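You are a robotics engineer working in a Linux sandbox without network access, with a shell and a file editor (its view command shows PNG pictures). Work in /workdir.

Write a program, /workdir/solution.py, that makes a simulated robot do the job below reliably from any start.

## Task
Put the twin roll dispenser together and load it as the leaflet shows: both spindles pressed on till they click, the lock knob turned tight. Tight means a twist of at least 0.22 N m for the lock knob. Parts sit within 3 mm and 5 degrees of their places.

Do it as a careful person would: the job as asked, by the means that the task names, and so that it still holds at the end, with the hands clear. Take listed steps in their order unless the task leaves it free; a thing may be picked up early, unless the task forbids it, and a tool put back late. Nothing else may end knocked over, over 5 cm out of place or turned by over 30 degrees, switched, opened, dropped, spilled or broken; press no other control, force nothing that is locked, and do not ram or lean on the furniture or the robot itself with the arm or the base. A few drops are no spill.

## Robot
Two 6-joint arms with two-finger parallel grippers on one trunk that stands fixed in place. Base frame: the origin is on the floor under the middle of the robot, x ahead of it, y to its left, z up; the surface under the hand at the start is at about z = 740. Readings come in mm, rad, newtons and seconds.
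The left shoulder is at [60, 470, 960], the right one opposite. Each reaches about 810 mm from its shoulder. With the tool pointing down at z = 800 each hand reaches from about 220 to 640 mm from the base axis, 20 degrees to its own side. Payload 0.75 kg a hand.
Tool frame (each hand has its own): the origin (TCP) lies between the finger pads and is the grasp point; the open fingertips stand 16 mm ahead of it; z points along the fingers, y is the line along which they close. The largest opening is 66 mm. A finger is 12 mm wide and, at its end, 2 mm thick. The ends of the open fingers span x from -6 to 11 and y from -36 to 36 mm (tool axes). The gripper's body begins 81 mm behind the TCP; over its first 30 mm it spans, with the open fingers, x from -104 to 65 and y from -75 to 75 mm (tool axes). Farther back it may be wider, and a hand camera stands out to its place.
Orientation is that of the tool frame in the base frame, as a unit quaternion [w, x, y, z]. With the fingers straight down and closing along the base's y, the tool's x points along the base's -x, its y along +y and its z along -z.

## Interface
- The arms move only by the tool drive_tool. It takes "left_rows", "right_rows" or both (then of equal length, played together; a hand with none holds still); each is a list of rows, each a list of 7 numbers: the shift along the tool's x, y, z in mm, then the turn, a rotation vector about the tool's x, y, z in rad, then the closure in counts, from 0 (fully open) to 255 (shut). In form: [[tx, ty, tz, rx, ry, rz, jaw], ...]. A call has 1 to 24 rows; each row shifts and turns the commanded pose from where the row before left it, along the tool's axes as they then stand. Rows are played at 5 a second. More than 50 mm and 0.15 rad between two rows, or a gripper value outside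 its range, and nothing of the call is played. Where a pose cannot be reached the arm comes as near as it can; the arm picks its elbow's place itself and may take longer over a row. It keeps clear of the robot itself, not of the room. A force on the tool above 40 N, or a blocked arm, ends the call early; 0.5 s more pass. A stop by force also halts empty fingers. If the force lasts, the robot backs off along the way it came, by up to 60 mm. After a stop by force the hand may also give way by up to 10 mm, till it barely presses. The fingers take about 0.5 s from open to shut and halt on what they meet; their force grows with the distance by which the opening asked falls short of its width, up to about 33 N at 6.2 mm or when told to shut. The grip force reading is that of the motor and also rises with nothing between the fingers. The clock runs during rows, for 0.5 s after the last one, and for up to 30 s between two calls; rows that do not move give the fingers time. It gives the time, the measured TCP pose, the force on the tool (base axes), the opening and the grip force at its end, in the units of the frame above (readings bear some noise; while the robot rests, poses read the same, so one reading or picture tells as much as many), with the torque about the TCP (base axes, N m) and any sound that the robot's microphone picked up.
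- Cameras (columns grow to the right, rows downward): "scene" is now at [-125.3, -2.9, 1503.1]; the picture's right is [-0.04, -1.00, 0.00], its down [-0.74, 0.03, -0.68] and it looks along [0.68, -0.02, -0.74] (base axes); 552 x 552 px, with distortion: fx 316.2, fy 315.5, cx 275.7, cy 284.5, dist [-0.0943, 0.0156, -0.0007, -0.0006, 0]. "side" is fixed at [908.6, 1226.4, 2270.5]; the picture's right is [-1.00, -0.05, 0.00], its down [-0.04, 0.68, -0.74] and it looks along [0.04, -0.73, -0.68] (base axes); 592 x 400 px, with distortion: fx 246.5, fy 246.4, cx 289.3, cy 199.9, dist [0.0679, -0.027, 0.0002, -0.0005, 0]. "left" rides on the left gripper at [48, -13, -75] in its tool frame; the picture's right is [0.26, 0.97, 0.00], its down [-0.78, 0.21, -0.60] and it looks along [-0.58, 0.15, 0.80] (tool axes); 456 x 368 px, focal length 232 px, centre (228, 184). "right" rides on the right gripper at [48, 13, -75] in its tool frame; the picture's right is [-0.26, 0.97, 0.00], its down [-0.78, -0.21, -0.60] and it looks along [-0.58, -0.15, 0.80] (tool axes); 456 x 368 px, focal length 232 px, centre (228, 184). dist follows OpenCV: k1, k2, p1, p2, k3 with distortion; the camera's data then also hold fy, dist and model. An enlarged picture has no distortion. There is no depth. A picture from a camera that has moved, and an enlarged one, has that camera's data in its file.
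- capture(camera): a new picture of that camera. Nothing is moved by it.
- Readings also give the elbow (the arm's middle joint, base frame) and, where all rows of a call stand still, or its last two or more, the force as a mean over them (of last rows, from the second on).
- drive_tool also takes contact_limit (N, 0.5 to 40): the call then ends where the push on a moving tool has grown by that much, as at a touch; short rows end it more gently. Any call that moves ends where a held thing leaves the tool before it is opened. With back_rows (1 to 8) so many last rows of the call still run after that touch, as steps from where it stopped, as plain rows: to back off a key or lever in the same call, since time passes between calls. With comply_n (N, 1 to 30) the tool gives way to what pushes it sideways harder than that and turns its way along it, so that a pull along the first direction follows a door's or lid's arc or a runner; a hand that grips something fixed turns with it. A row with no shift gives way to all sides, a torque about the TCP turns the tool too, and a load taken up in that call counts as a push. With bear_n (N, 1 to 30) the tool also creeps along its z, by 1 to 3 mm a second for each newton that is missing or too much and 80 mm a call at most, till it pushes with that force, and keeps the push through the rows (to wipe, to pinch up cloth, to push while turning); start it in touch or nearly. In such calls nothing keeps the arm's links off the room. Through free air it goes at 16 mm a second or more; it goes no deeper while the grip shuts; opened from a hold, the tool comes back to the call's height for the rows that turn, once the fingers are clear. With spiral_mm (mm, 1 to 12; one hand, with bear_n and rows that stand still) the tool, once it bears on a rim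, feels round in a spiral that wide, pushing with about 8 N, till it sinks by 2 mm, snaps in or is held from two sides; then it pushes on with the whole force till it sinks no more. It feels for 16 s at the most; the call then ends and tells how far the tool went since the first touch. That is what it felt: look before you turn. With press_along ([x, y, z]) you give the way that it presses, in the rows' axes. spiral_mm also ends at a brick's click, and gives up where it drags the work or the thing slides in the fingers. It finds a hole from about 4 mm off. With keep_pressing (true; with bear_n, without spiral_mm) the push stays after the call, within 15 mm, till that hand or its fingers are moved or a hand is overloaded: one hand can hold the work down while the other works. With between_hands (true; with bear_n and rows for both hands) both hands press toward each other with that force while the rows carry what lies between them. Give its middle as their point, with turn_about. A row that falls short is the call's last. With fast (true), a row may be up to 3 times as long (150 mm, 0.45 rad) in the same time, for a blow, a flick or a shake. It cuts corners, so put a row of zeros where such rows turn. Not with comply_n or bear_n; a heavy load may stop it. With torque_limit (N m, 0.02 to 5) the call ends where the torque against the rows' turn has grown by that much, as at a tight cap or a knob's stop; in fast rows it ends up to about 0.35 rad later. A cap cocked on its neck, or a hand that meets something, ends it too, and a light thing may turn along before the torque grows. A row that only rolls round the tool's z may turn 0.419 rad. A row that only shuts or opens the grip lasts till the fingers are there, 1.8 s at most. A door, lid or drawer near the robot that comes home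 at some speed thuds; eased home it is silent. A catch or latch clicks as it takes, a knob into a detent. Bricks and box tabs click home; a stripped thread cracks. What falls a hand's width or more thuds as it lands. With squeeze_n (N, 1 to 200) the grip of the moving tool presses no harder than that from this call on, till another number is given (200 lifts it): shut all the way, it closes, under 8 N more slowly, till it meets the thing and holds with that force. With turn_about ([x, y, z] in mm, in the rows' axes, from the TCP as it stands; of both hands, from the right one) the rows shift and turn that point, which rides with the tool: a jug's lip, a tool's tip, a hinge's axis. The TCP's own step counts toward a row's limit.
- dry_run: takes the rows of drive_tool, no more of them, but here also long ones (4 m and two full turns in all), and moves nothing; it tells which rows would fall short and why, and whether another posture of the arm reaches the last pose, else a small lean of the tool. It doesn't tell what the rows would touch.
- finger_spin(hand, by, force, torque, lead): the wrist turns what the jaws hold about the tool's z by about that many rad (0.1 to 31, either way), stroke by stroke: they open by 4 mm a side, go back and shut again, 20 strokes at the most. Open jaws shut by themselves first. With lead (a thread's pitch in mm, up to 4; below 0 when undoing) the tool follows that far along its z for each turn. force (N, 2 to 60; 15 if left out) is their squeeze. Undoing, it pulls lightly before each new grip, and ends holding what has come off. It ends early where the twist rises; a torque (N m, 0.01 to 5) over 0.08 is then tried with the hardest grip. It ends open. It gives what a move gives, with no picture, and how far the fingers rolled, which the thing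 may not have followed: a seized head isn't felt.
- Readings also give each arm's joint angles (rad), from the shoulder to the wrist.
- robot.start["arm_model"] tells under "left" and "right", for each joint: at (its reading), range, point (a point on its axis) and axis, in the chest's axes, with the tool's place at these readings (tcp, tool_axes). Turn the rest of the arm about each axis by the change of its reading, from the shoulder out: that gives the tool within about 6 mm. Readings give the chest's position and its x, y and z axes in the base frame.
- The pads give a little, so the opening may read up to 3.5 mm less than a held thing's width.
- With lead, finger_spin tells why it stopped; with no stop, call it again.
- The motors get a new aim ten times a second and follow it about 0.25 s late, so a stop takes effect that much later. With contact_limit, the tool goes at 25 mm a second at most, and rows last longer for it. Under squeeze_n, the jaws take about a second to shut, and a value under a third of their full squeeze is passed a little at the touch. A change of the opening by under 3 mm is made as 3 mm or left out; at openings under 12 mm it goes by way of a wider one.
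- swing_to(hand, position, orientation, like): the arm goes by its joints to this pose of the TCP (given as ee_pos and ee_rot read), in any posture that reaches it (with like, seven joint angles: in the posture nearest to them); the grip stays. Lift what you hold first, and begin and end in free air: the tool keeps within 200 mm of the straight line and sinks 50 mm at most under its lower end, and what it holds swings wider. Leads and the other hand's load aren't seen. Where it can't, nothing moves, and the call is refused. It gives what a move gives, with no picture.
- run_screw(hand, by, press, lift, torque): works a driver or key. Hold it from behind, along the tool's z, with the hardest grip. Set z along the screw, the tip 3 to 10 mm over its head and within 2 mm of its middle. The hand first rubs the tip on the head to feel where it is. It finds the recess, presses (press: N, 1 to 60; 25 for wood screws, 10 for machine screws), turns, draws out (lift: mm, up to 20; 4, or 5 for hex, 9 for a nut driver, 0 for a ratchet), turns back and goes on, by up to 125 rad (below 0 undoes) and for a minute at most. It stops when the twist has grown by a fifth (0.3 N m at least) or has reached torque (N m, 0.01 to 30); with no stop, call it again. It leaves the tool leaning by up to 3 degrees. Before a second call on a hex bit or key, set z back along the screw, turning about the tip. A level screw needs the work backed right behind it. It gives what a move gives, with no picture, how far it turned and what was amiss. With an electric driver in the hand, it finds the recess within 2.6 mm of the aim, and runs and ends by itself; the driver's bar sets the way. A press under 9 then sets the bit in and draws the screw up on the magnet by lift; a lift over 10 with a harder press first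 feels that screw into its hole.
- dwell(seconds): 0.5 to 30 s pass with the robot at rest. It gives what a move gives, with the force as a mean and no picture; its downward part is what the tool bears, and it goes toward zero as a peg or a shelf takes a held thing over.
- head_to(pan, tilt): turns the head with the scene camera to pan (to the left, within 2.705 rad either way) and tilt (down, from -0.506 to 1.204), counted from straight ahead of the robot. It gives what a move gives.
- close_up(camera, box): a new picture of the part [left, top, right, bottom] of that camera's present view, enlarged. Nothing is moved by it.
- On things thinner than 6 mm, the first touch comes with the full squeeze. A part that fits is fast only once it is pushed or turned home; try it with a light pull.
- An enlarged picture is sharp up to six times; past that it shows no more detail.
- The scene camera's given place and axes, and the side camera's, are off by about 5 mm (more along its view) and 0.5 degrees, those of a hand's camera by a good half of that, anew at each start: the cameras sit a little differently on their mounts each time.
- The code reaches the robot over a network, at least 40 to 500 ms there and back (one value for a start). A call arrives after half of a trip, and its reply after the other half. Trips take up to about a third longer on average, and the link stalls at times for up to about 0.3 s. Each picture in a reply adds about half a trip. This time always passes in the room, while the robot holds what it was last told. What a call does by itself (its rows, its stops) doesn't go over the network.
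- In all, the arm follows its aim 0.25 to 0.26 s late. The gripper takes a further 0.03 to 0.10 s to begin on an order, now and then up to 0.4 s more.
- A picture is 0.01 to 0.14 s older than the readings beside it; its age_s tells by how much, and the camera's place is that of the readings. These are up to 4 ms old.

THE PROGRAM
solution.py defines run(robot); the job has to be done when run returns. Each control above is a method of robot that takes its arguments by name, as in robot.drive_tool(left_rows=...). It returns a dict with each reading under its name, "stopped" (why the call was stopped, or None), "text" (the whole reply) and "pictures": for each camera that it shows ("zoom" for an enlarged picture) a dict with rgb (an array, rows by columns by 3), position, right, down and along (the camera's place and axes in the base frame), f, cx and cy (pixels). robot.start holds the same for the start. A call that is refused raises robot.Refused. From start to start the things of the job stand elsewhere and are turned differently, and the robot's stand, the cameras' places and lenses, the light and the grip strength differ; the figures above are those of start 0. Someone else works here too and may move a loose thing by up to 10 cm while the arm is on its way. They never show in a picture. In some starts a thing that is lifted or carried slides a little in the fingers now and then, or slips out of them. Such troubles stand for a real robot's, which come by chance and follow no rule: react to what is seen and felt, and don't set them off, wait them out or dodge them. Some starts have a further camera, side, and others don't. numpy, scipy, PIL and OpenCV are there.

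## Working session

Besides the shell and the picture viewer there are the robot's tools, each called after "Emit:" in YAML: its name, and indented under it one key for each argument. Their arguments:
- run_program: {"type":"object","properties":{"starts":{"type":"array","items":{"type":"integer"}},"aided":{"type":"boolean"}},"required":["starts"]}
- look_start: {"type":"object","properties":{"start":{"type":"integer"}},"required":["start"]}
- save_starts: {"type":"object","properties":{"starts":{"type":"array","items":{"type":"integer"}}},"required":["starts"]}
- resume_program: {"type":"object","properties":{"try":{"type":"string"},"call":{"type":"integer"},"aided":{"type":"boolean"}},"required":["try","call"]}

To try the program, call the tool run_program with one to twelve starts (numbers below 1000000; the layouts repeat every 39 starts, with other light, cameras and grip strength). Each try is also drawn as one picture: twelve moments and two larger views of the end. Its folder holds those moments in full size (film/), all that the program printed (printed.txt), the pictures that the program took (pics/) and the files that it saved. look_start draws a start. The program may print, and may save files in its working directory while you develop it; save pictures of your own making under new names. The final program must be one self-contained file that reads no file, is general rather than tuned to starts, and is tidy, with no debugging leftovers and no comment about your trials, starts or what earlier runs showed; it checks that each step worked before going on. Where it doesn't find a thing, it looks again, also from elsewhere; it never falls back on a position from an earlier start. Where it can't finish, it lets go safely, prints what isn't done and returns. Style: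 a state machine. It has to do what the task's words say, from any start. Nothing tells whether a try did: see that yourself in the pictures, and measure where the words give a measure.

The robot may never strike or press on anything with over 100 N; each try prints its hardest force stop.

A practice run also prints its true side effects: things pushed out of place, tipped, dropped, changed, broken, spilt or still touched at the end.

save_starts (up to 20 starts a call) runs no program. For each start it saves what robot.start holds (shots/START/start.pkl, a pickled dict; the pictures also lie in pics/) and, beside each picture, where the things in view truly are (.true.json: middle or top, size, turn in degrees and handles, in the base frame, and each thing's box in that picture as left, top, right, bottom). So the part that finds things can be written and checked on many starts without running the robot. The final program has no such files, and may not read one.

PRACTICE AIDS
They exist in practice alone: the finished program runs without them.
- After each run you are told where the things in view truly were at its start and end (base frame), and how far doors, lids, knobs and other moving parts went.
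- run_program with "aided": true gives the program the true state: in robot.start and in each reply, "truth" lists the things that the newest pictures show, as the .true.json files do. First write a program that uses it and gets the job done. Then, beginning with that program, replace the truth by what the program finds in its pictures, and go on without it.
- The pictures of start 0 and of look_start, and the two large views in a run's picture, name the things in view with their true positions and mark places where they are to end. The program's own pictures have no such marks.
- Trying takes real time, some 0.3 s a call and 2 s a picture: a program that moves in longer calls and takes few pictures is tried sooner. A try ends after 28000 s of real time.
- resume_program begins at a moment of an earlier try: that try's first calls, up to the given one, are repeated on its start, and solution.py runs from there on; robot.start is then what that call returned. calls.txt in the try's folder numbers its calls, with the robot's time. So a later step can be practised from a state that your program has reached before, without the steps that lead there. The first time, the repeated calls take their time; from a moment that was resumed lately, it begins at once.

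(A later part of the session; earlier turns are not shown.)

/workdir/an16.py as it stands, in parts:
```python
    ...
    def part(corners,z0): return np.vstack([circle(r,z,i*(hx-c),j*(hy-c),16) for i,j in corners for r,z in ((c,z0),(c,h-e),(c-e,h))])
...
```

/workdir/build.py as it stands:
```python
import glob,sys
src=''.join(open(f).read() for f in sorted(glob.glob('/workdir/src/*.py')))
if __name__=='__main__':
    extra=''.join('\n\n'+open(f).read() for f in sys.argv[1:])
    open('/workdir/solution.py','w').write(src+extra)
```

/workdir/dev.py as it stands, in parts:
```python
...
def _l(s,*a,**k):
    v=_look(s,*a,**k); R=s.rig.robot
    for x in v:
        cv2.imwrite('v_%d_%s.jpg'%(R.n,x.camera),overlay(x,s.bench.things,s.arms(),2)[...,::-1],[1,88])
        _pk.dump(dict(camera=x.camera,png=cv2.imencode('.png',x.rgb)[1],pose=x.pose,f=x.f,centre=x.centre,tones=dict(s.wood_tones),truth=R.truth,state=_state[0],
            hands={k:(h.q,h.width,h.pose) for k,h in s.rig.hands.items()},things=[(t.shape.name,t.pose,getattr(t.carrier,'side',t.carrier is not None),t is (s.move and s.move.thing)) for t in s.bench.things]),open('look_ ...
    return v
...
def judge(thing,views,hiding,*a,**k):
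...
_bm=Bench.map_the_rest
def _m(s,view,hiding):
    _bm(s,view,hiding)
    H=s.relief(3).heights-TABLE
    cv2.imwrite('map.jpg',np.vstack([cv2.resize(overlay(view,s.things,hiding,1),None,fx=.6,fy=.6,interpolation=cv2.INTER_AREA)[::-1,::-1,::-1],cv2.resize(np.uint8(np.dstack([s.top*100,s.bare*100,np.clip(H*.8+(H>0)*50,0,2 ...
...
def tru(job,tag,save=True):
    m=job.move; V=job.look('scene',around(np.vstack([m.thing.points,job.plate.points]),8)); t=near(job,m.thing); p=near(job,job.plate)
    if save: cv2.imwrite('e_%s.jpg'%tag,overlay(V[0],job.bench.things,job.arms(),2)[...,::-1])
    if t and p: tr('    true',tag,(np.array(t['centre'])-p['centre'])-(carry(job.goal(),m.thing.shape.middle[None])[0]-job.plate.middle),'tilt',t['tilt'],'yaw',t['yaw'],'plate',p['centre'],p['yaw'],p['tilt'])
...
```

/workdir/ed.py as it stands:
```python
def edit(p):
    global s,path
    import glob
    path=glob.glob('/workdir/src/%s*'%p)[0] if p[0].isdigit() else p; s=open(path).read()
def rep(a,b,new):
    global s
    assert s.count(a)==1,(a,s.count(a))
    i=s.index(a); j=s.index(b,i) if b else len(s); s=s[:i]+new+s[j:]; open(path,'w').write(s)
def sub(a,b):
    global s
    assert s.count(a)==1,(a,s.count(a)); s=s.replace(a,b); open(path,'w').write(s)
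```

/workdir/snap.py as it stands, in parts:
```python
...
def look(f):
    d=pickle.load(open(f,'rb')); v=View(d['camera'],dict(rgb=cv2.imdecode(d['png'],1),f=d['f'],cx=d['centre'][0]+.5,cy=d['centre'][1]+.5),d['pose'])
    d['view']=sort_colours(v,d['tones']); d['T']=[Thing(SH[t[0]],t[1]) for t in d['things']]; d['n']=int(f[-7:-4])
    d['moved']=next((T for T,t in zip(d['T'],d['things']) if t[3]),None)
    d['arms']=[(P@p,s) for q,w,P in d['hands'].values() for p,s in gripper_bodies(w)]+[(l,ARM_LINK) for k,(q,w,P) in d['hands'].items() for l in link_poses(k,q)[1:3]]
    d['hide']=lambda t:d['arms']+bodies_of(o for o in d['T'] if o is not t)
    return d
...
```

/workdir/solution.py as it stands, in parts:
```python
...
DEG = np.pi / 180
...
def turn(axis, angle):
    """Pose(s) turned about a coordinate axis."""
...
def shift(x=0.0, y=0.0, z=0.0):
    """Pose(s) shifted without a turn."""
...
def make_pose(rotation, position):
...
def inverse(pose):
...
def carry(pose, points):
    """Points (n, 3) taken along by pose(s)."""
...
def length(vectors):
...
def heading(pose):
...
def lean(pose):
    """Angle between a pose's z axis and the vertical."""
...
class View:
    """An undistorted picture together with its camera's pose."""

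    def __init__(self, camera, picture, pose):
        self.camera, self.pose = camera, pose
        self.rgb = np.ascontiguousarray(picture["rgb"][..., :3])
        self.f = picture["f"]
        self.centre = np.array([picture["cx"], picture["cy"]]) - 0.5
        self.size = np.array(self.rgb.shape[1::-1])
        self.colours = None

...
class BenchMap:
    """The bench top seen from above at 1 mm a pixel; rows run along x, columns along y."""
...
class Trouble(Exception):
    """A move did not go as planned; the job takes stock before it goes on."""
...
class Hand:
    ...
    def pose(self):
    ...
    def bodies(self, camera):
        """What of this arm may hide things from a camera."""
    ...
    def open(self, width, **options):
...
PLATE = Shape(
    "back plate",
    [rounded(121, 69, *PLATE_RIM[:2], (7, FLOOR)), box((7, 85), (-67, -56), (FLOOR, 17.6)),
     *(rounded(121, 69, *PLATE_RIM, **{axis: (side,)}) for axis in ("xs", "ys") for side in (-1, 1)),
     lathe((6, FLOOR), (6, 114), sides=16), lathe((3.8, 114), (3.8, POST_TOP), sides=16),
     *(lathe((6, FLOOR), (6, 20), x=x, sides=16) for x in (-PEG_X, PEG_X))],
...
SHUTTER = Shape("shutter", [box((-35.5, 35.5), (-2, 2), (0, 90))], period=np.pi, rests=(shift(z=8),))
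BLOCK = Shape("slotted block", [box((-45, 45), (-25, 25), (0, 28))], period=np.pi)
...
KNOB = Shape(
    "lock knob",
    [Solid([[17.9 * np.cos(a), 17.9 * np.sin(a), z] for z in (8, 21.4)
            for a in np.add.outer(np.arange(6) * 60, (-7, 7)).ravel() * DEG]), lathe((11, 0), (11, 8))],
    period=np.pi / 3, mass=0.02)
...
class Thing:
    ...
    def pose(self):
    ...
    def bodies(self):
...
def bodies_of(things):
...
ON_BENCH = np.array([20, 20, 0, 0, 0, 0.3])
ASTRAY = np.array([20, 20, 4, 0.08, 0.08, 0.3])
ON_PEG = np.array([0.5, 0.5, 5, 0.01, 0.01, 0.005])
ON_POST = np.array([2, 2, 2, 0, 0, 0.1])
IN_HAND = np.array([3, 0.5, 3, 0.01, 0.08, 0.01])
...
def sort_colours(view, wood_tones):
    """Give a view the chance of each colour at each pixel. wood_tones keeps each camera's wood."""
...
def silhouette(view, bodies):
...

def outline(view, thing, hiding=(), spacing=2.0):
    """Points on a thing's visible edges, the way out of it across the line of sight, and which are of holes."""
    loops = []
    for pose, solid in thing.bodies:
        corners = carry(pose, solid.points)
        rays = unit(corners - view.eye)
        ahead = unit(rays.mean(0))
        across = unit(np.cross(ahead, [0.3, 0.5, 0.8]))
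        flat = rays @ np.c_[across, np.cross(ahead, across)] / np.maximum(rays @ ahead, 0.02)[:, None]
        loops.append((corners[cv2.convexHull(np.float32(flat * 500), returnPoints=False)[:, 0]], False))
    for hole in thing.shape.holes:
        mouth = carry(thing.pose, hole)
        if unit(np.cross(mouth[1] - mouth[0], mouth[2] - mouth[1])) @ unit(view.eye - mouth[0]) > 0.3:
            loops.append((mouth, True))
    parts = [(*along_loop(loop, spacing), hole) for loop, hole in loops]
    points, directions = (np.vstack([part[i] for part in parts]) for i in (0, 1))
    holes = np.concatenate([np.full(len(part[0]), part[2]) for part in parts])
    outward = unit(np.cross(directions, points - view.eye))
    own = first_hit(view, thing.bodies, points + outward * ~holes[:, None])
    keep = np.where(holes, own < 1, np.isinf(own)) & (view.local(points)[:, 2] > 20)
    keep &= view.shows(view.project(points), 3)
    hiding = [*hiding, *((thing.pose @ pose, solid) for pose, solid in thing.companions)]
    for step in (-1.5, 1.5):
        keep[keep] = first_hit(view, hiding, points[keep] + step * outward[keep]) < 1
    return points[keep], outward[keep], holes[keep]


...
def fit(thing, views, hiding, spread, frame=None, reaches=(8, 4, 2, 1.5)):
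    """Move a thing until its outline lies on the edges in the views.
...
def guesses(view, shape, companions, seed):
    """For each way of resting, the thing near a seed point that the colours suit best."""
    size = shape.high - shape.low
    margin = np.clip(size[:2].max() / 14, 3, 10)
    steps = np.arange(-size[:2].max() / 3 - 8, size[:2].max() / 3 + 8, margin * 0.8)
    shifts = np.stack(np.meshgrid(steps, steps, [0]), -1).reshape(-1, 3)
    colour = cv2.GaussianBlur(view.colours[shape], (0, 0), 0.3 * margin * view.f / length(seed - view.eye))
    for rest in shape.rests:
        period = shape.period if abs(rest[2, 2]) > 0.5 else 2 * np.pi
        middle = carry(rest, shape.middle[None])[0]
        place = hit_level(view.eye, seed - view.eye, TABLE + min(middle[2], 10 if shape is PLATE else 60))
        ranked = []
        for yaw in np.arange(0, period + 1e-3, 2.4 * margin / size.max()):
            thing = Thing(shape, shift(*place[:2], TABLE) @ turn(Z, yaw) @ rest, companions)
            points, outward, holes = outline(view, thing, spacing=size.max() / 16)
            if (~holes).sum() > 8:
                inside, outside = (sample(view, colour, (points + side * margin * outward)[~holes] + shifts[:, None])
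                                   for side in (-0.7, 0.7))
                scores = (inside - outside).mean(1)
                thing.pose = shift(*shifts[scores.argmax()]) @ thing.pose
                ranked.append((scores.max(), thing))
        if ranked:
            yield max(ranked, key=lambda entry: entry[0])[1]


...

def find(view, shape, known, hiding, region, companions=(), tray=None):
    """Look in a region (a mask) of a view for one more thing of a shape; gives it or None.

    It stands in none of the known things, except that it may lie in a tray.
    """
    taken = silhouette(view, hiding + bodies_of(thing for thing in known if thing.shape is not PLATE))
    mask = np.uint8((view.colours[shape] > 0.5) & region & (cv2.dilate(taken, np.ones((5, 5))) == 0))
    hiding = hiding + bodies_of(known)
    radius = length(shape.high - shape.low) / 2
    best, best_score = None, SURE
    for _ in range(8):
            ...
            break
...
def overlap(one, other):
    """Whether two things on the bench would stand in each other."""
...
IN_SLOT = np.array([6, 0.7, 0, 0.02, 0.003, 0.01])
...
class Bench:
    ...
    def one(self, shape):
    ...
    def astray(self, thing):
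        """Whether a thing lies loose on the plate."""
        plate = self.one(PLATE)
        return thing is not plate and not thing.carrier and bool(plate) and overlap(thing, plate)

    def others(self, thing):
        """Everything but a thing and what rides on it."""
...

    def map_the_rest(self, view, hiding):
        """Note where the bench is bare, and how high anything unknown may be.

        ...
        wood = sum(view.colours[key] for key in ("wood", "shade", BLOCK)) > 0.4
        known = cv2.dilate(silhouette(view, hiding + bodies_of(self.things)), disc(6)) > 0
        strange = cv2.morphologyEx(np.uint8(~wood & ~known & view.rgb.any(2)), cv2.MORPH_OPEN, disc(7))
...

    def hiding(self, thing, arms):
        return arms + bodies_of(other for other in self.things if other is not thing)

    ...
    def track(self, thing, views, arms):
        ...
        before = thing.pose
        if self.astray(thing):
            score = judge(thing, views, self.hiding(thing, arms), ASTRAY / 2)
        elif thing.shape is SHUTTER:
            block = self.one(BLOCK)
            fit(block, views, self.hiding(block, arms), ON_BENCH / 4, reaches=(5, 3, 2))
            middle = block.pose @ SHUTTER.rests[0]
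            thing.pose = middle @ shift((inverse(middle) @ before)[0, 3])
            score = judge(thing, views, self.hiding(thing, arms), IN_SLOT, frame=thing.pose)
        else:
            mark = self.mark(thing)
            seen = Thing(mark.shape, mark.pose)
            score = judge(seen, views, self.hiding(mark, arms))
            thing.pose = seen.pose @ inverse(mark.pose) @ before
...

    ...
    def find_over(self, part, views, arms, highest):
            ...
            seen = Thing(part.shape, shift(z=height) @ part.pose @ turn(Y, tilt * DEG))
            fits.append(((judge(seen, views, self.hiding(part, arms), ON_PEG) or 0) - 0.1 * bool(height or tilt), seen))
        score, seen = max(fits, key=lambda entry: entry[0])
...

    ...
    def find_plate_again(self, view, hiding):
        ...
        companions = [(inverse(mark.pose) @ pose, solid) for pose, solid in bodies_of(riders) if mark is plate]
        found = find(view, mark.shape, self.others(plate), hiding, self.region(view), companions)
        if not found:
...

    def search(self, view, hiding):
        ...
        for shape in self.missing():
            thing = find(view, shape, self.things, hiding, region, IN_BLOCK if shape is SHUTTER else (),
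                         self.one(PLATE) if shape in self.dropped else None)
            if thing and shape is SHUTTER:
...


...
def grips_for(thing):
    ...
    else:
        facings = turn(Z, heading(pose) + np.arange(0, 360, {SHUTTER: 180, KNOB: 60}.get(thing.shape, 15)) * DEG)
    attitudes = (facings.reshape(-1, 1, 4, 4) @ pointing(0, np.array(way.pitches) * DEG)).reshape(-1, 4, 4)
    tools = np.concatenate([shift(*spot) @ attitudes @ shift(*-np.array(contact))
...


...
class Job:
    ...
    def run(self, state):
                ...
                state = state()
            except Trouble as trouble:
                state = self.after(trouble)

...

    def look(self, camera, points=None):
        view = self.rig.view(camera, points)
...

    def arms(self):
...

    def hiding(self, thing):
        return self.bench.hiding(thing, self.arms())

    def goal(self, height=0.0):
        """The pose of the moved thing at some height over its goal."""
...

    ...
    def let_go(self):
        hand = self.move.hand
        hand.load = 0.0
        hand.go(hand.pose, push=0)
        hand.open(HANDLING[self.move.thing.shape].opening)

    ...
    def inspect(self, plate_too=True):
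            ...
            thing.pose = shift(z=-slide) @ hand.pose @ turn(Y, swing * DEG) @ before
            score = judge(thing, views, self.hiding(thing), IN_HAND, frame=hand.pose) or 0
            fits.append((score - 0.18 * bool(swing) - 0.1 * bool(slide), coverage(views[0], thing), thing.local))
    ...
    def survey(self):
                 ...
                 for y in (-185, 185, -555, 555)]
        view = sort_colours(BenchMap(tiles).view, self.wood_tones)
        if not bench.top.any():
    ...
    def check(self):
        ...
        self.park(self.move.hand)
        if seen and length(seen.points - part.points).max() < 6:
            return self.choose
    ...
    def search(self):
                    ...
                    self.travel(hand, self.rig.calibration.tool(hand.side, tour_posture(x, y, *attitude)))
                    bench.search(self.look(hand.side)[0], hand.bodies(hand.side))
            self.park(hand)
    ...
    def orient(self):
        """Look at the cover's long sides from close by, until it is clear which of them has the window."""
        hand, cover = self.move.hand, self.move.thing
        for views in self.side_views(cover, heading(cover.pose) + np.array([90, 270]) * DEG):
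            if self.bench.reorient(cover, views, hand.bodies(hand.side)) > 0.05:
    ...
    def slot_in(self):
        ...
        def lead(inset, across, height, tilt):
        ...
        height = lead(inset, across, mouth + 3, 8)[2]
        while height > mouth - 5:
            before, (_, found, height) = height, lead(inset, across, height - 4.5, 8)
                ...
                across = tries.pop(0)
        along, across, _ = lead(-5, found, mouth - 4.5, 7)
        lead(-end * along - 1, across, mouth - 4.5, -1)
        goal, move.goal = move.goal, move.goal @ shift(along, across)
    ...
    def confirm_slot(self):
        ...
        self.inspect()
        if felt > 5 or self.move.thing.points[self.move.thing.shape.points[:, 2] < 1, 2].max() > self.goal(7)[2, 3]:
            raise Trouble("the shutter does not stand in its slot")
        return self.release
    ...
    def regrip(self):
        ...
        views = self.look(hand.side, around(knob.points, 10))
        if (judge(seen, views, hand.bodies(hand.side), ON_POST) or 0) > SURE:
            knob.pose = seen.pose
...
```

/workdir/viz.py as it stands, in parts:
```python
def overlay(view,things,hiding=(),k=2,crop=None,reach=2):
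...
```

View /workdir/tmp/a.png

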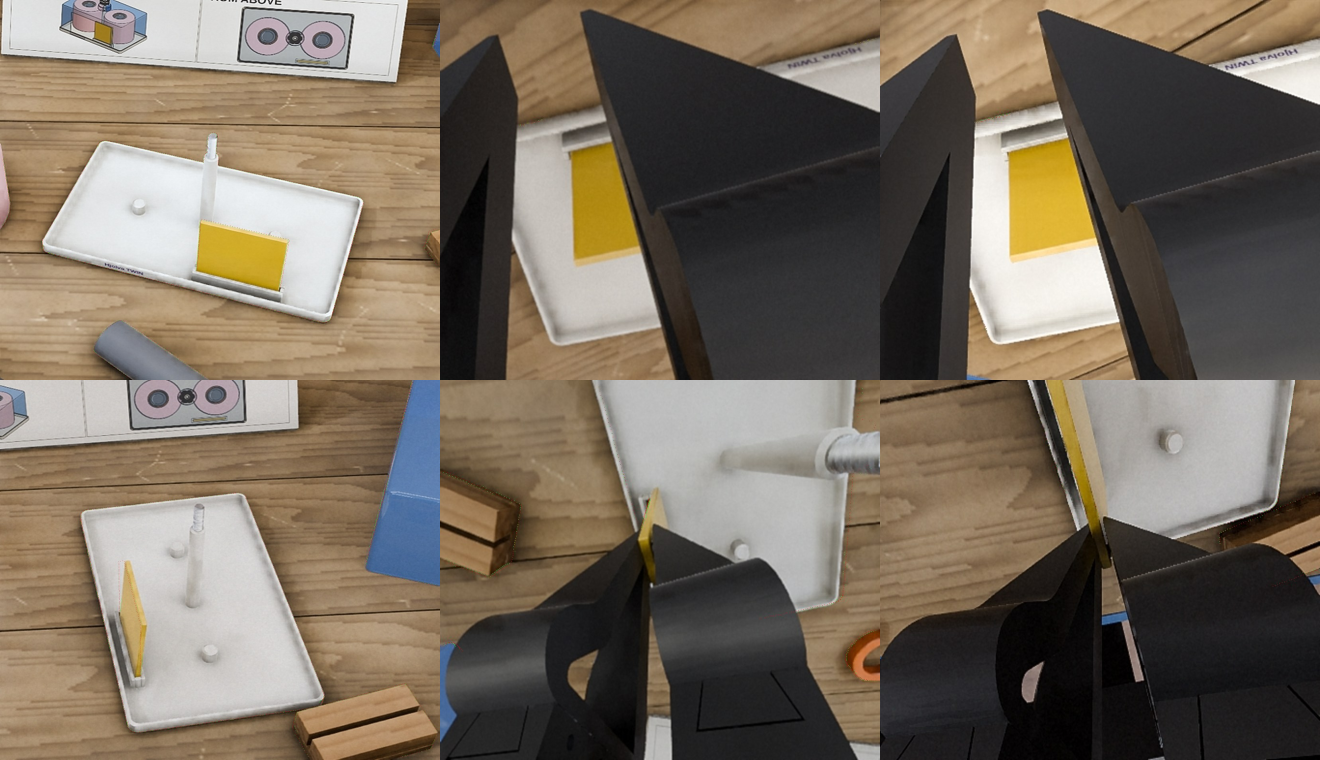

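```bash
cd /workdir && cat > e.py <<'E'
from ed import *
import re,ed
edit('20')
sub('''    """An undistorted picture together with its camera's pose."""''','''    """An undistorted picture together with its camera's pose and the bodies of the arms as they then stood."""''')
sub('self.colours = None','self.colours, self.arms = None, []')
edit('45')
sub('hiding = [*hiding, *((thing','hiding = [*hiding, *view.arms, *((thing')
sub('def find(view, shape, known, hiding, region,','def find(view, shape, known, region,')
sub('silhouette(view, hiding + bodies_of(thing for','silhouette(view, view.arms + bodies_of(thing for')
sub('hiding = hiding + bodies_of(known)','hiding = bodies_of(known)')
sub('''            points, outward, holes = outline(view, thing, spacing=size.max() / 16)''','''            points, outward, holes = outline(view, thing, None, size.max() / 16)''')
sub('''def outline(view, thing, hiding=(), spacing=2.0):
    """Points on a thing's visible edges, the way out of it across the line of sight, and which are of holes."""''','''def outline(view, thing, hiding, spacing=2.0):
    """Points on a thing's visible edges, the way out of it across the line of sight, and which are of holes.

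    Some bodies and the arms hide what is behind them, unless hiding is None.
    """''')
sub('''    hiding = [*hiding, *view.arms, *((thing.pose @ pose, solid) for pose, solid in thing.companions)]
''','''    hiding = [] if hiding is None else [*hiding, *view.arms]
    hiding += [(thing.pose @ pose, solid) for pose, solid in thing.companions]
''')
edit('50')
sub('def map_the_rest(self, view, hiding)','def map_the_rest(self, view)')
sub('silhouette(view, hiding + bodies_of(self.things))','silhouette(view, view.arms + bodies_of(self.things))')
sub('''    def hiding(self, thing, arms):
        return arms + bodies_of''','''    def hiding(self, thing):
        return bodies_of''')
sub('''        return thing is not plate and not thing.carrier and bool(plate) and overlap(thing, plate)''','''        return bool(plate) and thing.shape not in (PLATE, BLOCK) and not thing.carrier and overlap(thing, plate)''')
rep('''        if self.astray(thing):''','''        else:
            mark''','''        if thing.shape is SHUTTER:
            if not self.astray(thing):
                block = self.one(BLOCK)
                fit(block, views, self.hiding(block), ON_BENCH / 4, reaches=(5, 3, 2))
                middle = block.pose @ SHUTTER.rests[0]
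                thing.pose = middle @ shift((inverse(middle) @ before)[0, 3])
            score = judge(thing, views, self.hiding(thing), IN_SLOT, frame=thing.pose)
        elif self.astray(thing):
            score = judge(thing, views, self.hiding(thing), ASTRAY / 2)
''')
sub('''            fits.append(((judge(seen, views, self.hiding(part, arms), ON_PEG) or 0) - 0.1 * bool(height or tilt), seen))''','''            score = judge(seen, views, self.hiding(part), ON_PEG * (1, 1, 1, 1 + 3 * (part.shape is SHUTTER), 1, 1), frame=seen.pose)
            fits.append(((score or 0) - 0.1 * bool(height or tilt), seen))''')
sub('''shape in self.dropped else None''','''shape in self.dropped - {SHUTTER} else None''')
s=ed.s
s=re.sub(r', arms\b','',s); s=re.sub(r', hiding\)',')',s).replace('self.others(plate), hiding, ','self.others(plate), ').replace('self.things, hiding, region','self.things, region')
open(ed.path,'w').write(s)
edit('60')
sub('''        facings = turn(Z, heading(pose) + np.arange(0, 360, {SHUTTER: 180, KNOB: 60}.get(thing.shape, 15)) * DEG)
''','''        axes = make_pose(pose[:3, :3], 0) @ turn(X, np.pi * (lean(pose) > 90 * DEG))
        facings = axes @ turn(Z, np.arange(0, 360, {SHUTTER: 180, KNOB: 60}.get(thing.shape, 15)) * DEG)
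''')
edit('70')
rep('''    def look(self, camera''','''    def goal(self''','''    def prepare(self, view):
        """Make a fresh view ready for finding things in it."""
        view.arms = [body for hand in self.rig.hands.values() for body in hand.bodies(view.camera)]
        return sort_colours(view, self.wood_tones)

    def look(self, camera, points=None):
        view = self.rig.view(camera, points)
        return [self.prepare(view)] if view else []

''')
sub('sort_colours(BenchMap(tiles).view, self.wood_tones)','self.prepare(BenchMap(tiles).view)')
sub('judge(thing, views, self.hiding(thing), IN_HAND','judge(thing, views, self.bench.hiding(thing), IN_HAND')
sub('''        hand = self.move.hand
        bearings, skews''','''        hand = self.move.hand
        hand.jaw = 0
        bearings, skews''')
sub('''        hand, cover = self.move.hand, self.move.thing
''','''        cover = self.move.thing
''')
sub('judge(seen, views, hand.bodies(hand.side), ON_POST)','judge(seen, views, [], ON_POST)')
sub('length(seen.points - part.points).max() < 6','length(seen.middle - part.middle) < 5 and lean(seen.pose) < 6 * DEG')
sub('while height > mouth - 5:','while height > mouth - 5.5:')
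sub('lead(-5, found, mouth - 4.5, 7)','lead(-5, found, mouth - 6, 7)')
sub('across, mouth - 4.5, -1)','across, mouth - 6, -1)')
rep('''        if felt > 5 or''','''            raise Trouble("the shutter does not stand''','''        corners = carry(inverse(self.goal()) @ self.move.thing.pose, np.outer((-1, 1), SHUTTER.high * (1, 0, 0)))
        if felt > 5 or (abs(corners) > (7, 3.5, 7)).any():
''')
sub('''            except Trouble as trouble:
''','''            except (Trouble, ValueError, LookupError, cv2.error) as trouble:
''')
s=ed.s
s=s.replace(', self.arms()','').replace(', hand.bodies(hand.side)','')
open(ed.path,'w').write(s)
edit('dev.py')
sub("overlay(x,s.bench.things,s.arms(),2)","overlay(x,s.bench.things,[],2)")
sub("def _m(s,view,hiding):\n    _bm(s,view,hiding)","def _m(s,view):\n    _bm(s,view); hiding=[]")
sub("job.bench.things,job.arms(),2","job.bench.things,[],2")
edit('snap.py')
sub("d['hide']=lambda t:d['arms']+bodies_of","v.arms=d['arms']; d['hide']=lambda t:bodies_of")
E
python3 e.py; python3 build.py dev.py; grep -n "arms\b" src/[4-7]* | cut -c1-140; cat viz.py | head -20; python3 -m pyflakes solution.py 2>&1 | head
```

```text
src/45_vision.py:79:    Some bodies and the arms hide what is behind them, unless hiding is None.
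src/45_vision.py:100:    hiding = [] if hiding is None else [*hiding, *view.arms]
src/45_vision.py:233:    taken = silhouette(view, view.arms + bodies_of(thing for thing in known if thing.shape is not PLATE))
src/50_bench.py:132:        known = cv2.dilate(silhouette(view, view.arms + bodies_of(self.things)), disc(6)) > 0
src/70_job.py:100:        view.arms = [body for hand in self.rig.hands.values() for body in hand.bodies(view.camera)]
src/70_job.py:212:        """Fit the errors of the cameras and the arms to the grain of the bench."""
src/70_job.py:234:        """With the arms out of the way, find where everything stands."""
def overlay(view,things,hiding=(),k=2,crop=None,reach=2):
    I=cv2.resize(view.rgb,None,fx=k,fy=k,interpolation=cv2.INTER_CUBIC); U=[]
    for t in things:
        hid=list(hiding)+[b for o in things if o is not t for b in o.bodies]
        p,n,h=outline(view,t,hid)
        if len(p)<5: continue
        off,cl,_=find_edges(view,t.shape,p,n,h,reach)
        for u,c in zip((view.project(p+n*off[:,None])+.5)*k,cl):
            if c>.3: I[int(np.clip(u[1],0,len(I)-1)),int(np.clip(u[0],0,I.shape[1]-1))]=(0,255,0)
        u=(view.project(p)+.5)*k; U.append(u)
        for a in u.astype(int): I[a[1],a[0]]=(255,0,0)
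    if crop and U:
        U=np.vstack(U); a=np.maximum(U.min(0)-crop,0).astype(int); b=(U.max(0)+crop).astype(int); I=I[a[1]:b[1],a[0]:b[0]]
    return I
def arm_bodies(C,side,q,w):
    T=C.tool(side,q); return [(T@p,s) for p,s in gripper_bodies(w)]
KIND={'back plate':PLATE,'dispenser cover':COVER,'shutter':SHUTTER,'brake ring':RING,'pink toilet roll':ROLL,'lock knob':KNOB,'roll spindle':SPINDLE,'slotted block':BLOCK}
def from_truth(tr):
    out=[]
    for t in tr:
python3.13: No module named pyflakes
```

```bash
cd /workdir && cp hook.py tmp/hook_drill.py && : > hook.py && python3 build.py dev.py && timeout 500 python3 simplan.py 25 2>&1 | tail -5 | cut -c1-250
```

```text
25 22s [R<3 555,450] [r<3 405,345] [s<4 450,473] [P>5 330,15 -100°] s< [s<5 334,495] s< r< r> R<^ R<^e0.68 Sh> C> k>e0.80
```

Emit:
run_program:
  starts: [125,129,134,137,138,142,143,144,145,146,147,148]
  aided: true

```text
start 125: the program ran to its end; ended at 2134 s after 1086 calls; force stops 0; side effects: none; picture: runs/059_start125/film.png
truly, at the start (base frame, mm): back plate middle [538.0, -211.0, 811.0], turned 81.0 degrees; dispenser cover middle [523.0, -522.0, 805.0], turned 97.0 degrees; shutter middle [355.0, -356.0, 793.0], turned -87.0 degrees; brake ring middle [368.0, 192.0, 745.0], turned -138.0 degrees; pink toilet roll middle [475.0, 47.0, 789.0], turned -161.0 degrees; brake ring middle [294.0, -8.0, 745.0], turned 168.0 degrees; pink toilet roll middle [489.0, 243.0, 789.0], turned 107.0 degrees; lock knob middle [285.0, -388.0, 751.0], turned -46.0 degrees; roll spindle middle [343.0, 319.0, 758.0], turned -118.0 degrees; roll spindle middle [360.0, -237.0, 758.0], turned 149.0 degrees; slotted block middle [355.0, -356.0, 754.0], turned -87.0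 degrees
truly, at the end (base frame, mm): back plate middle [320.0, -116.0, 811.0], turned 85.0 degrees; dispenser cover middle [523.0, -522.0, 805.0], turned 97.0 degrees; shutter middle [578.0, -506.0, 857.0], turned -162.0 degrees; brake ring middle [325.0, -53.0, 749.0], turned 65.0 degrees; pink toilet roll middle [317.0, -177.0, 803.0], turned -131.0 degrees; brake ring middle [315.0, -179.0, 749.0], turned 119.0 degrees; pink toilet roll middle [324.0, -52.0, 803.0], turned -39.0 degrees; lock knob middle [285.0, -388.0, 751.0], turned -46.0 degrees; roll spindle middle [325.0, -54.0, 796.0], turned -168.0 degrees; roll spindle middle [315.0, -179.0, 796.0], turned -96.0 degrees; slotted block middle [353.0, -357.0, 754.0], turned -87.0 degrees
TROUBLE there is no way to fit the shutter
TROUBLE there is no way to fit the shutter
TROUBLE there is no way to fit the shutter
TROUBLE there is no way to fit the shutter
end 1086 calls 2134s sim 2134s real seated 6

start 129: the program ran to its end; ended at 3354 s after 1519 calls; force stops 0; side effects: none; picture: runs/059_start129/film.png
truly, at the start (base frame, mm): back plate middle [494.0, -78.0, 811.0], turned -89.0 degrees; dispenser cover middle [511.0, -462.0, 805.0], turned -79.0 degrees; shutter middle [364.0, -320.0, 793.0], turned -88.0 degrees; brake ring middle [288.0, 151.0, 745.0], turned -76.0 degrees; pink toilet roll middle [447.0, 161.0, 789.0], turned 165.0 degrees; brake ring middle [338.0, -5.0, 745.0], turned 23.0 degrees; pink toilet roll middle [401.0, 340.0, 789.0], turned 94.0 degrees; lock knob middle [287.0, -318.0, 751.0], turned -95.0 degrees; roll spindle middle [332.0, -136.0, 758.0], turned 168.0 degrees; roll spindle middle [582.0, 329.0, 758.0], turned -162.0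 degrees; slotted block middle [364.0, -320.0, 754.0], turned -88.0 degrees; dispenser leaflet middle [758.0, -55.0, 873.0], turned -105.0 degrees
truly, at the end (base frame, mm): back plate middle [378.0, -106.0, 811.0], turned -168.0 degrees; dispenser cover middle [511.0, -462.0, 805.0], turned -79.0 degrees; shutter middle [320.0, -56.0, 789.0], turned -168.0 degrees; brake ring middle [439.0, -92.0, 749.0], turned -34.0 degrees; pink toilet roll middle [316.0, -120.0, 803.0], turned 24.0 degrees; brake ring middle [316.0, -119.0, 749.0], turned 97.0 degrees; pink toilet roll middle [440.0, -90.0, 803.0], turned 105.0 degrees; lock knob middle [287.0, -318.0, 751.0], turned -95.0 degrees; roll spindle middle [316.0, -120.0, 796.0], turned -125.0 degrees; roll spindle middle [439.0, -93.0, 796.0], turned 14.0 degrees
TROUBLE the shutter does not stand in its slot
TROUBLE the shutter does not stand in its slot
TROUBLE the shutter does not stand in its slot
TROUBLE the shutter does not stand in its slot
end 1519 calls 3354s sim 3432s real seated 6

start 134: the program ran to its end; ended at 1156 s after 630 calls; force stops 0; side effects: none; picture: runs/059_start134/film.png
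truly, at the start (base frame, mm): back plate middle [443.0, -13.0, 811.0], turned 178.0 degrees; dispenser cover middle [518.0, -378.0, 805.0], turned -179.0 degrees; shutter middle [445.0, -214.0, 793.0], turned -66.0 degrees; brake ring middle [327.0, 138.0, 745.0], turned -63.0 degrees; pink toilet roll middle [562.0, 170.0, 789.0], turned -27.0 degrees; brake ring middle [433.0, 214.0, 745.0], turned -161.0 degrees; pink toilet roll middle [666.0, 418.0, 789.0], turned 162.0 degrees; lock knob middle [401.0, -127.0, 751.0], turned 180.0 degrees; roll spindle middle [526.0, 336.0, 758.0], turned -30.0 degrees; roll spindle middle [311.0, 343.0, 758.0], turned 148.0 degrees; slotted block middle [445.0, -214.0, 754.0], turned -66.0 degrees
truly, at the end (base frame, mm): back plate middle [359.0, 45.0, 811.0], turned -102.0 degrees; dispenser cover middle [517.0, -372.0, 805.0], turned -177.0 degrees; shutter middle [593.0, -475.0, 785.0], turned -168.0 degrees; brake ring middle [373.0, 106.0, 749.0], turned 14.0 degrees; pink toilet roll middle [348.0, -18.0, 803.0], turned 21.0 degrees; brake ring middle [345.0, -17.0, 749.0], turned -54.0 degrees; pink toilet roll middle [371.0, 109.0, 803.0], turned -58.0 degrees; lock knob middle [481.0, 465.0, 751.0], turned 119.0 degrees; roll spindle middle [373.0, 106.0, 796.0], turned 64.0 degrees; roll spindle middle [345.0, -17.0, 796.0], turned 133.0 degrees
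TROUBLE there is no way to fit the shutter
TROUBLE there is no way to fit the shutter
TROUBLE there is no way to fit the shutter
TROUBLE there is no way to fit the shutter
end 630 calls 1156s sim 1163s real seated 6

start 137: the program ran to its end; ended at 1505 s after 744 calls; force stops 7, the hardest at 40 N; side effects: none; picture: runs/059_start137/film.png
truly, at the start (base frame, mm): back plate middle [511.0, -123.0, 811.0], turned -77.0 degrees; dispenser cover middle [518.0, -461.0, 805.0], turned 107.0 degrees; shutter middle [361.0, -355.0, 793.0], turned -90.0 degrees; brake ring middle [335.0, 243.0, 745.0], turned 111.0 degrees; pink toilet roll middle [318.0, -56.0, 789.0], turned 171.0 degrees; brake ring middle [551.0, 102.0, 745.0], turned 121.0 degrees; pink toilet roll middle [612.0, 290.0, 789.0], turned 178.0 degrees; lock knob middle [277.0, -245.0, 751.0], turned -54.0 degrees; roll spindle middle [440.0, 144.0, 758.0], turned -138.0 degrees; roll spindle middle [641.0, 188.0, 758.0], turned 2.0 degrees; slotted block middle [361.0, -355.0, 754.0], turned -90.0 degrees
truly, at the end (base frame, mm): back plate middle [513.0, -209.0, 811.0], turned 171.0 degrees; dispenser cover middle [518.0, -461.0, 805.0], turned 107.0 degrees; shutter middle [643.0, -412.0, 742.0], turned 123.0 degrees; brake ring middle [575.0, -220.0, 749.0], turned -87.0 degrees; pink toilet roll middle [449.0, -201.0, 803.0], turned 132.0 degrees; brake ring middle [451.0, -199.0, 749.0], turned 66.0 degrees; pink toilet roll middle [577.0, -219.0, 803.0], turned 0.0 degrees; lock knob middle [277.0, -245.0, 751.0], turned -54.0 degrees; roll spindle middle [575.0, -220.0, 796.0], turned -35.0 degrees; roll spindle middle [451.0, -199.0, 796.0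], turned 135.0 degrees
TROUBLE there is no way to fit the shutter
TROUBLE there is no way to fit the shutter
TROUBLE there is no way to fit the shutter
TROUBLE there is no way to fit the shutter
end 744 calls 1505s sim 1585s real seated 6

start 138: the program ran to its end; ended at 4911 s after 1653 calls; force stops 0; side effects: none; picture: runs/059_start138/film.png
truly, at the start (base frame, mm): back plate middle [469.0, -53.0, 811.0], turned -95.0 degrees; dispenser cover middle [576.0, -412.0, 805.0], turned 150.0 degrees; shutter middle [355.0, -336.0, 793.0], turned -78.0 degrees; brake ring middle [299.0, 17.0, 745.0], turned -75.0 degrees; pink toilet roll middle [489.0, 199.0, 789.0], turned -90.0 degrees; brake ring middle [449.0, 373.0, 745.0], turned -79.0 degrees; pink toilet roll middle [629.0, 300.0, 789.0], turned 5.0 degrees; lock knob middle [267.0, -330.0, 751.0], turned 71.0 degrees; roll spindle middle [616.0, -104.0, 758.0], turned -45.0 degrees; roll spindle middle [366.0, 187.0, 758.0], turned -170.0 degrees; slotted block middle [355.0, -336.0, 754.0], turned -78.0 degrees
truly, at the end (base frame, mm): back plate middle [402.0, -134.0, 811.0], turned -175.0 degrees; dispenser cover middle [576.0, -412.0, 805.0], turned 150.0 degrees; shutter middle [355.0, -336.0, 793.0], turned -78.0 degrees; brake ring middle [465.0, -129.0, 749.0], turned -160.0 degrees; pink toilet roll middle [341.0, -139.0, 803.0], turned 122.0 degrees; brake ring middle [339.0, -140.0, 749.0], turned -135.0 degrees; pink toilet roll middle [465.0, -127.0, 803.0], turned 132.0 degrees; lock knob middle [267.0, -330.0, 751.0], turned 71.0 degrees; roll spindle middle [339.0, -140.0, 796.0], turned 155.0 degrees; roll spindle middle [464.0, -128.0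, 796.0], turned -63.0 degrees
TROUBLE the roll does not show
TROUBLE the roll does not show
TROUBLE the roll does not show
TROUBLE the roll does not show
end 1653 calls 4910s sim 3188s real seated 5

start 142: the program ran to its end; ended at 4685 s after 1751 calls; force stops 0; side effects: none; picture: runs/059_start142/film.png
truly, at the start (base frame, mm): back plate middle [371.0, -174.0, 811.0], turned 7.0 degrees; dispenser cover middle [552.0, -532.0, 805.0], turned 106.0 degrees; shutter middle [333.0, -370.0, 793.0], turned -120.0 degrees; brake ring middle [505.0, -5.0, 745.0], turned -119.0 degrees; pink toilet roll middle [359.0, 143.0, 789.0], turned -79.0 degrees; brake ring middle [228.0, 22.0, 745.0], turned 138.0 degrees; pink toilet roll middle [645.0, 301.0, 789.0], turned -26.0 degrees; lock knob middle [271.0, -488.0, 751.0], turned 88.0 degrees; roll spindle middle [335.0, 19.0, 758.0], turned -41.0 degrees; roll spindle middle [505.0, 272.0, 758.0], turned 23.0 degrees; slotted block middle [333.0, -370.0, 754.0], turned -120.0 degrees
truly, at the end (base frame, mm): back plate middle [328.0, -119.0, 811.0], turned -93.0 degrees; dispenser cover middle [552.0, -532.0, 805.0], turned 106.0 degrees; shutter middle [333.0, -370.0, 793.0], turned -120.0 degrees; brake ring middle [326.0, -182.0, 749.0], turned -21.0 degrees; pink toilet roll middle [328.0, -183.0, 803.0], turned 76.0 degrees; brake ring middle [332.0, -57.0, 749.0], turned 149.0 degrees; pink toilet roll middle [329.0, -56.0, 803.0], turned 105.0 degrees; lock knob middle [271.0, -488.0, 751.0], turned 88.0 degrees; roll spindle middle [332.0, -56.0, 796.0], turned -3.0 degrees; roll spindle middle [325.0, -182.0, 796.0], turned 130.0 degrees; slotted block middle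 [333.0, -370.0, 754.0], turned -120.0 degrees
TROUBLE the roll does not show
TROUBLE the roll does not show
TROUBLE the roll does not show
TROUBLE the roll does not show
end 1751 calls 4685s sim 3087s real seated 5

start 143: the program ran to its end; ended at 1215 s after 657 calls; force stops 0; side effects: none; picture: runs/059_start143/film.png
truly, at the start (base frame, mm): back plate middle [442.0, -33.0, 811.0], turned -176.0 degrees; dispenser cover middle [567.0, -362.0, 805.0], turned -22.0 degrees; shutter middle [294.0, -207.0, 793.0], turned -76.0 degrees; brake ring middle [371.0, 420.0, 745.0], turned 135.0 degrees; pink toilet roll middle [503.0, 170.0, 789.0], turned 25.0 degrees; brake ring middle [288.0, 188.0, 745.0], turned -45.0 degrees; pink toilet roll middle [549.0, 493.0, 789.0], turned -44.0 degrees; lock knob middle [278.0, -389.0, 751.0], turned 134.0 degrees; roll spindle middle [374.0, 167.0, 758.0], turned -111.0 degrees; roll spindle middle [662.0, 283.0, 758.0], turned -10.0 degrees; slotted block middle [294.0, -207.0, 754.0], turned -76.0 degrees
truly, at the end (base frame, mm): back plate middle [377.0, -7.0, 811.0], turned -117.0 degrees; dispenser cover middle [567.0, -362.0, 805.0], turned -22.0 degrees; shutter middle [437.0, -577.0, 742.0], turned 14.0 degrees; brake ring middle [406.0, 49.0, 749.0], turned 77.0 degrees; pink toilet roll middle [346.0, -61.0, 803.0], turned 85.0 degrees; brake ring middle [348.0, -63.0, 749.0], turned 122.0 degrees; pink toilet roll middle [408.0, 51.0, 803.0], turned -133.0 degrees; lock knob middle [278.0, -389.0, 751.0], turned 134.0 degrees; roll spindle middle [348.0, -63.0, 796.0], turned -28.0 degrees; roll spindle middle [406.0, 49.0, 796.0], turned 101.0 degrees
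TROUBLE there is no way to fit the shutter
TROUBLE there is no way to fit the shutter
TROUBLE there is no way to fit the shutter
TROUBLE there is no way to fit the shutter
end 657 calls 1215s sim 1269s real seated 6

start 144: the program ran to its end; ended at 1468 s after 842 calls; force stops 0; side effects: none; picture: runs/059_start144/film.png
truly, at the start (base frame, mm): back plate middle [459.0, -49.0, 811.0], turned -107.0 degrees; dispenser cover middle [649.0, -397.0, 805.0], turned -167.0 degrees; shutter middle [434.0, -288.0, 793.0], turned -69.0 degrees; brake ring middle [384.0, 374.0, 745.0], turned 25.0 degrees; pink toilet roll middle [476.0, 184.0, 789.0], turned -172.0 degrees; brake ring middle [619.0, 199.0, 745.0], turned 174.0 degrees; pink toilet roll middle [610.0, 357.0, 789.0], turned -30.0 degrees; lock knob middle [301.0, -391.0, 751.0], turned 178.0 degrees; roll spindle middle [289.0, -5.0, 758.0], turned -130.0 degrees; roll spindle middle [276.0, 143.0, 758.0], turned -125.0 degrees; slotted block middle [434.0, -288.0, 754.0], turned -69.0 degrees
truly, at the end (base frame, mm): back plate middle [346.0, -30.0, 811.0], turned -97.0 degrees; dispenser cover middle [649.0, -383.0, 805.0], turned -171.0 degrees; shutter middle [541.0, -557.0, 742.0], turned -162.0 degrees; brake ring middle [338.0, -93.0, 749.0], turned 78.0 degrees; pink toilet roll middle [337.0, -90.0, 803.0], turned 109.0 degrees; brake ring middle [354.0, 32.0, 749.0], turned 47.0 degrees; pink toilet roll middle [355.0, 35.0, 803.0], turned 65.0 degrees; lock knob middle [301.0, -391.0, 751.0], turned 178.0 degrees; roll spindle middle [338.0, -93.0, 796.0], turned -135.0 degrees; roll spindle middle [354.0, 33.0, 796.0], turned 101.0 degrees
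TROUBLE there is no way to fit the shutter
TROUBLE there is no way to fit the shutter
TROUBLE there is no way to fit the shutter
TROUBLE there is no way to fit the shutter
end 842 calls 1468s sim 1515s real seated 6

start 145: the program ran to its end; ended at 2087 s after 896 calls; force stops 0; side effects: none; picture: runs/059_start145/film.png
truly, at the start (base frame, mm): back plate middle [478.0, -28.0, 811.0], turned 166.0 degrees; dispenser cover middle [479.0, -290.0, 805.0], turned -95.0 degrees; shutter middle [311.0, -246.0, 793.0], turned -91.0 degrees; brake ring middle [310.0, 151.0, 745.0], turned -152.0 degrees; pink toilet roll middle [514.0, 186.0, 789.0], turned -77.0 degrees; brake ring middle [283.0, 443.0, 745.0], turned 98.0 degrees; pink toilet roll middle [683.0, 378.0, 789.0], turned 112.0 degrees; roll spindle middle [518.0, 320.0, 758.0], turned -33.0 degrees; roll spindle middle [369.0, 338.0, 758.0], turned -173.0 degrees; slotted block middle [311.0, -246.0, 754.0], turned -91.0 degrees; dispenser leaflet middle [773.0, 31.0, 873.0], turned -99.0 degrees
truly, at the end (base frame, mm): back plate middle [349.0, 0.0, 811.0], turned -84.0 degrees; dispenser cover middle [479.0, -290.0, 805.0], turned -95.0 degrees; shutter middle [654.0, -495.0, 742.0], turned 66.0 degrees; brake ring middle [356.0, -64.0, 749.0], turned 169.0 degrees; pink toilet roll middle [358.0, -64.0, 803.0], turned -116.0 degrees; brake ring middle [343.0, 62.0, 749.0], turned -121.0 degrees; pink toilet roll middle [345.0, 62.0, 803.0], turned -96.0 degrees; roll spindle middle [356.0, -63.0, 796.0], turned -150.0 degrees; roll spindle middle [343.0, 62.0, 796.0], turned 155.0 degrees
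TROUBLE there is no way to fit the shutter
TROUBLE there is no way to fit the shutter
TROUBLE there is no way to fit the shutter
TROUBLE there is no way to fit the shutter
end 896 calls 2086s sim 1865s real seated 6

start 146: the program ran to its end; ended at 4338 s after 1642 calls; force stops 0; side effects: none; picture: runs/059_start146/film.png
truly, at the start (base frame, mm): back plate middle [515.0, -49.0, 811.0], turned 89.0 degrees; dispenser cover middle [588.0, -405.0, 805.0], turned -15.0 degrees; shutter middle [388.0, -337.0, 793.0], turned -107.0 degrees; brake ring middle [331.0, 55.0, 745.0], turned 132.0 degrees; pink toilet roll middle [512.0, 214.0, 789.0], turned 20.0 degrees; brake ring middle [287.0, 356.0, 745.0], turned 105.0 degrees; pink toilet roll middle [649.0, 403.0, 789.0], turned -22.0 degrees; lock knob middle [425.0, -237.0, 751.0], turned 146.0 degrees; roll spindle middle [436.0, 387.0, 758.0], turned 125.0 degrees; roll spindle middle [309.0, 183.0, 758.0], turned -112.0 degrees; slotted block middle [388.0, -337.0, 754.0], turned -107.0 degrees
truly, at the end (base frame, mm): back plate middle [403.0, -585.0, 811.0], turned -42.0 degrees; dispenser cover middle [588.0, -405.0, 805.0], turned -15.0 degrees; shutter middle [388.0, -337.0, 793.0], turned -107.0 degrees; brake ring middle [449.0, -628.0, 749.0], turned -120.0 degrees; pink toilet roll middle [447.0, -627.0, 803.0], turned -97.0 degrees; brake ring middle [356.0, -543.0, 749.0], turned -163.0 degrees; pink toilet roll middle [354.0, -544.0, 803.0], turned -136.0 degrees; lock knob middle [425.0, -237.0, 751.0], turned 146.0 degrees; roll spindle middle [356.0, -543.0, 796.0], turned 50.0 degrees; roll spindle middle [449.0, -627.0, 796.0], turned -13.0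 degrees
TROUBLE the roll does not show
TROUBLE the roll does not show
TROUBLE the roll does not show
TROUBLE the roll does not show
end 1642 calls 4338s sim 2899s real seated 5

start 147: the program ran to its end; ended at 1049 s after 1040 calls; force stops 0; side effects: none; picture: runs/059_start147/film.png
truly, at the start (base frame, mm): back plate middle [544.0, -135.0, 811.0], turned -78.0 degrees; dispenser cover middle [541.0, -506.0, 805.0], turned 90.0 degrees; shutter middle [338.0, -298.0, 793.0], turned -73.0 degrees; brake ring middle [375.0, 321.0, 745.0], turned -79.0 degrees; pink toilet roll middle [509.0, 163.0, 789.0], turned 87.0 degrees; brake ring middle [366.0, 229.0, 745.0], turned -143.0 degrees; pink toilet roll middle [590.0, 333.0, 789.0], turned 3.0 degrees; lock knob middle [378.0, -391.0, 751.0], turned -14.0 degrees; roll spindle middle [387.0, 74.0, 758.0], turned 139.0 degrees; roll spindle middle [385.0, -156.0, 758.0], turned -116.0 degrees; slotted block middle [338.0, -298.0, 754.0], turned -73.0 degrees
truly, at the end (base frame, mm): back plate middle [544.0, -135.0, 811.0], turned -78.0 degrees; dispenser cover middle [541.0, -506.0, 805.0], turned 90.0 degrees; shutter middle [338.0, -298.0, 793.0], turned -73.0 degrees; brake ring middle [375.0, 321.0, 745.0], turned -79.0 degrees; pink toilet roll middle [509.0, 163.0, 789.0], turned 87.0 degrees; brake ring middle [366.0, 229.0, 745.0], turned -143.0 degrees; pink toilet roll middle [590.0, 333.0, 789.0], turned 3.0 degrees; lock knob middle [378.0, -391.0, 751.0], turned -14.0 degrees; roll spindle middle [387.0, 74.0, 758.0], turned 139.0 degrees; roll spindle middle [385.0, -156.0, 758.0], turned -116.0 degrees
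TROUBLE a hand camera does not recognise the bench
TROUBLE a hand camera does not recognise the bench
TROUBLE a hand camera does not recognise the bench
TROUBLE a hand camera does not recognise the bench
end 1040 calls 1049s sim 1213s real seated 0

start 148: the program ran to its end; ended at 1393 s after 772 calls; force stops 0; side effects: none; picture: runs/059_start148/film.png
truly, at the start (base frame, mm): back plate middle [523.0, -200.0, 811.0], turned 120.0 degrees; dispenser cover middle [486.0, -520.0, 805.0], turned -168.0 degrees; shutter middle [283.0, -299.0, 793.0], turned -88.0 degrees; brake ring middle [402.0, 181.0, 745.0], turned -115.0 degrees; pink toilet roll middle [585.0, 103.0, 789.0], turned -53.0 degrees; brake ring middle [335.0, 284.0, 745.0], turned 20.0 degrees; pink toilet roll middle [658.0, 331.0, 789.0], turned 163.0 degrees; lock knob middle [288.0, -394.0, 751.0], turned -117.0 degrees; roll spindle middle [303.0, -146.0, 758.0], turned -125.0 degrees; roll spindle middle [388.0, 64.0, 758.0], turned -41.0 degrees; slotted block middle [283.0, -299.0, 754.0], turned -88.0 degrees
truly, at the end (base frame, mm): back plate middle [337.0, -90.0, 811.0], turned 88.0 degrees; dispenser cover middle [482.0, -519.0, 805.0], turned -167.0 degrees; shutter middle [626.0, -399.0, 742.0], turned 6.0 degrees; brake ring middle [339.0, -27.0, 749.0], turned -87.0 degrees; pink toilet roll middle [340.0, -25.0, 803.0], turned -129.0 degrees; brake ring middle [335.0, -152.0, 749.0], turned 109.0 degrees; pink toilet roll middle [337.0, -153.0, 803.0], turned 161.0 degrees; lock knob middle [288.0, -394.0, 751.0], turned -117.0 degrees; roll spindle middle [336.0, -153.0, 796.0], turned -59.0 degrees; roll spindle middle [339.0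, -27.0, 796.0], turned 36.0 degrees
TROUBLE there is no way to fit the shutter
TROUBLE there is no way to fit the shutter
TROUBLE there is no way to fit the shutter
TROUBLE there is no way to fit the shutter
end 772 calls 1393s sim 1419s real seated 6
```

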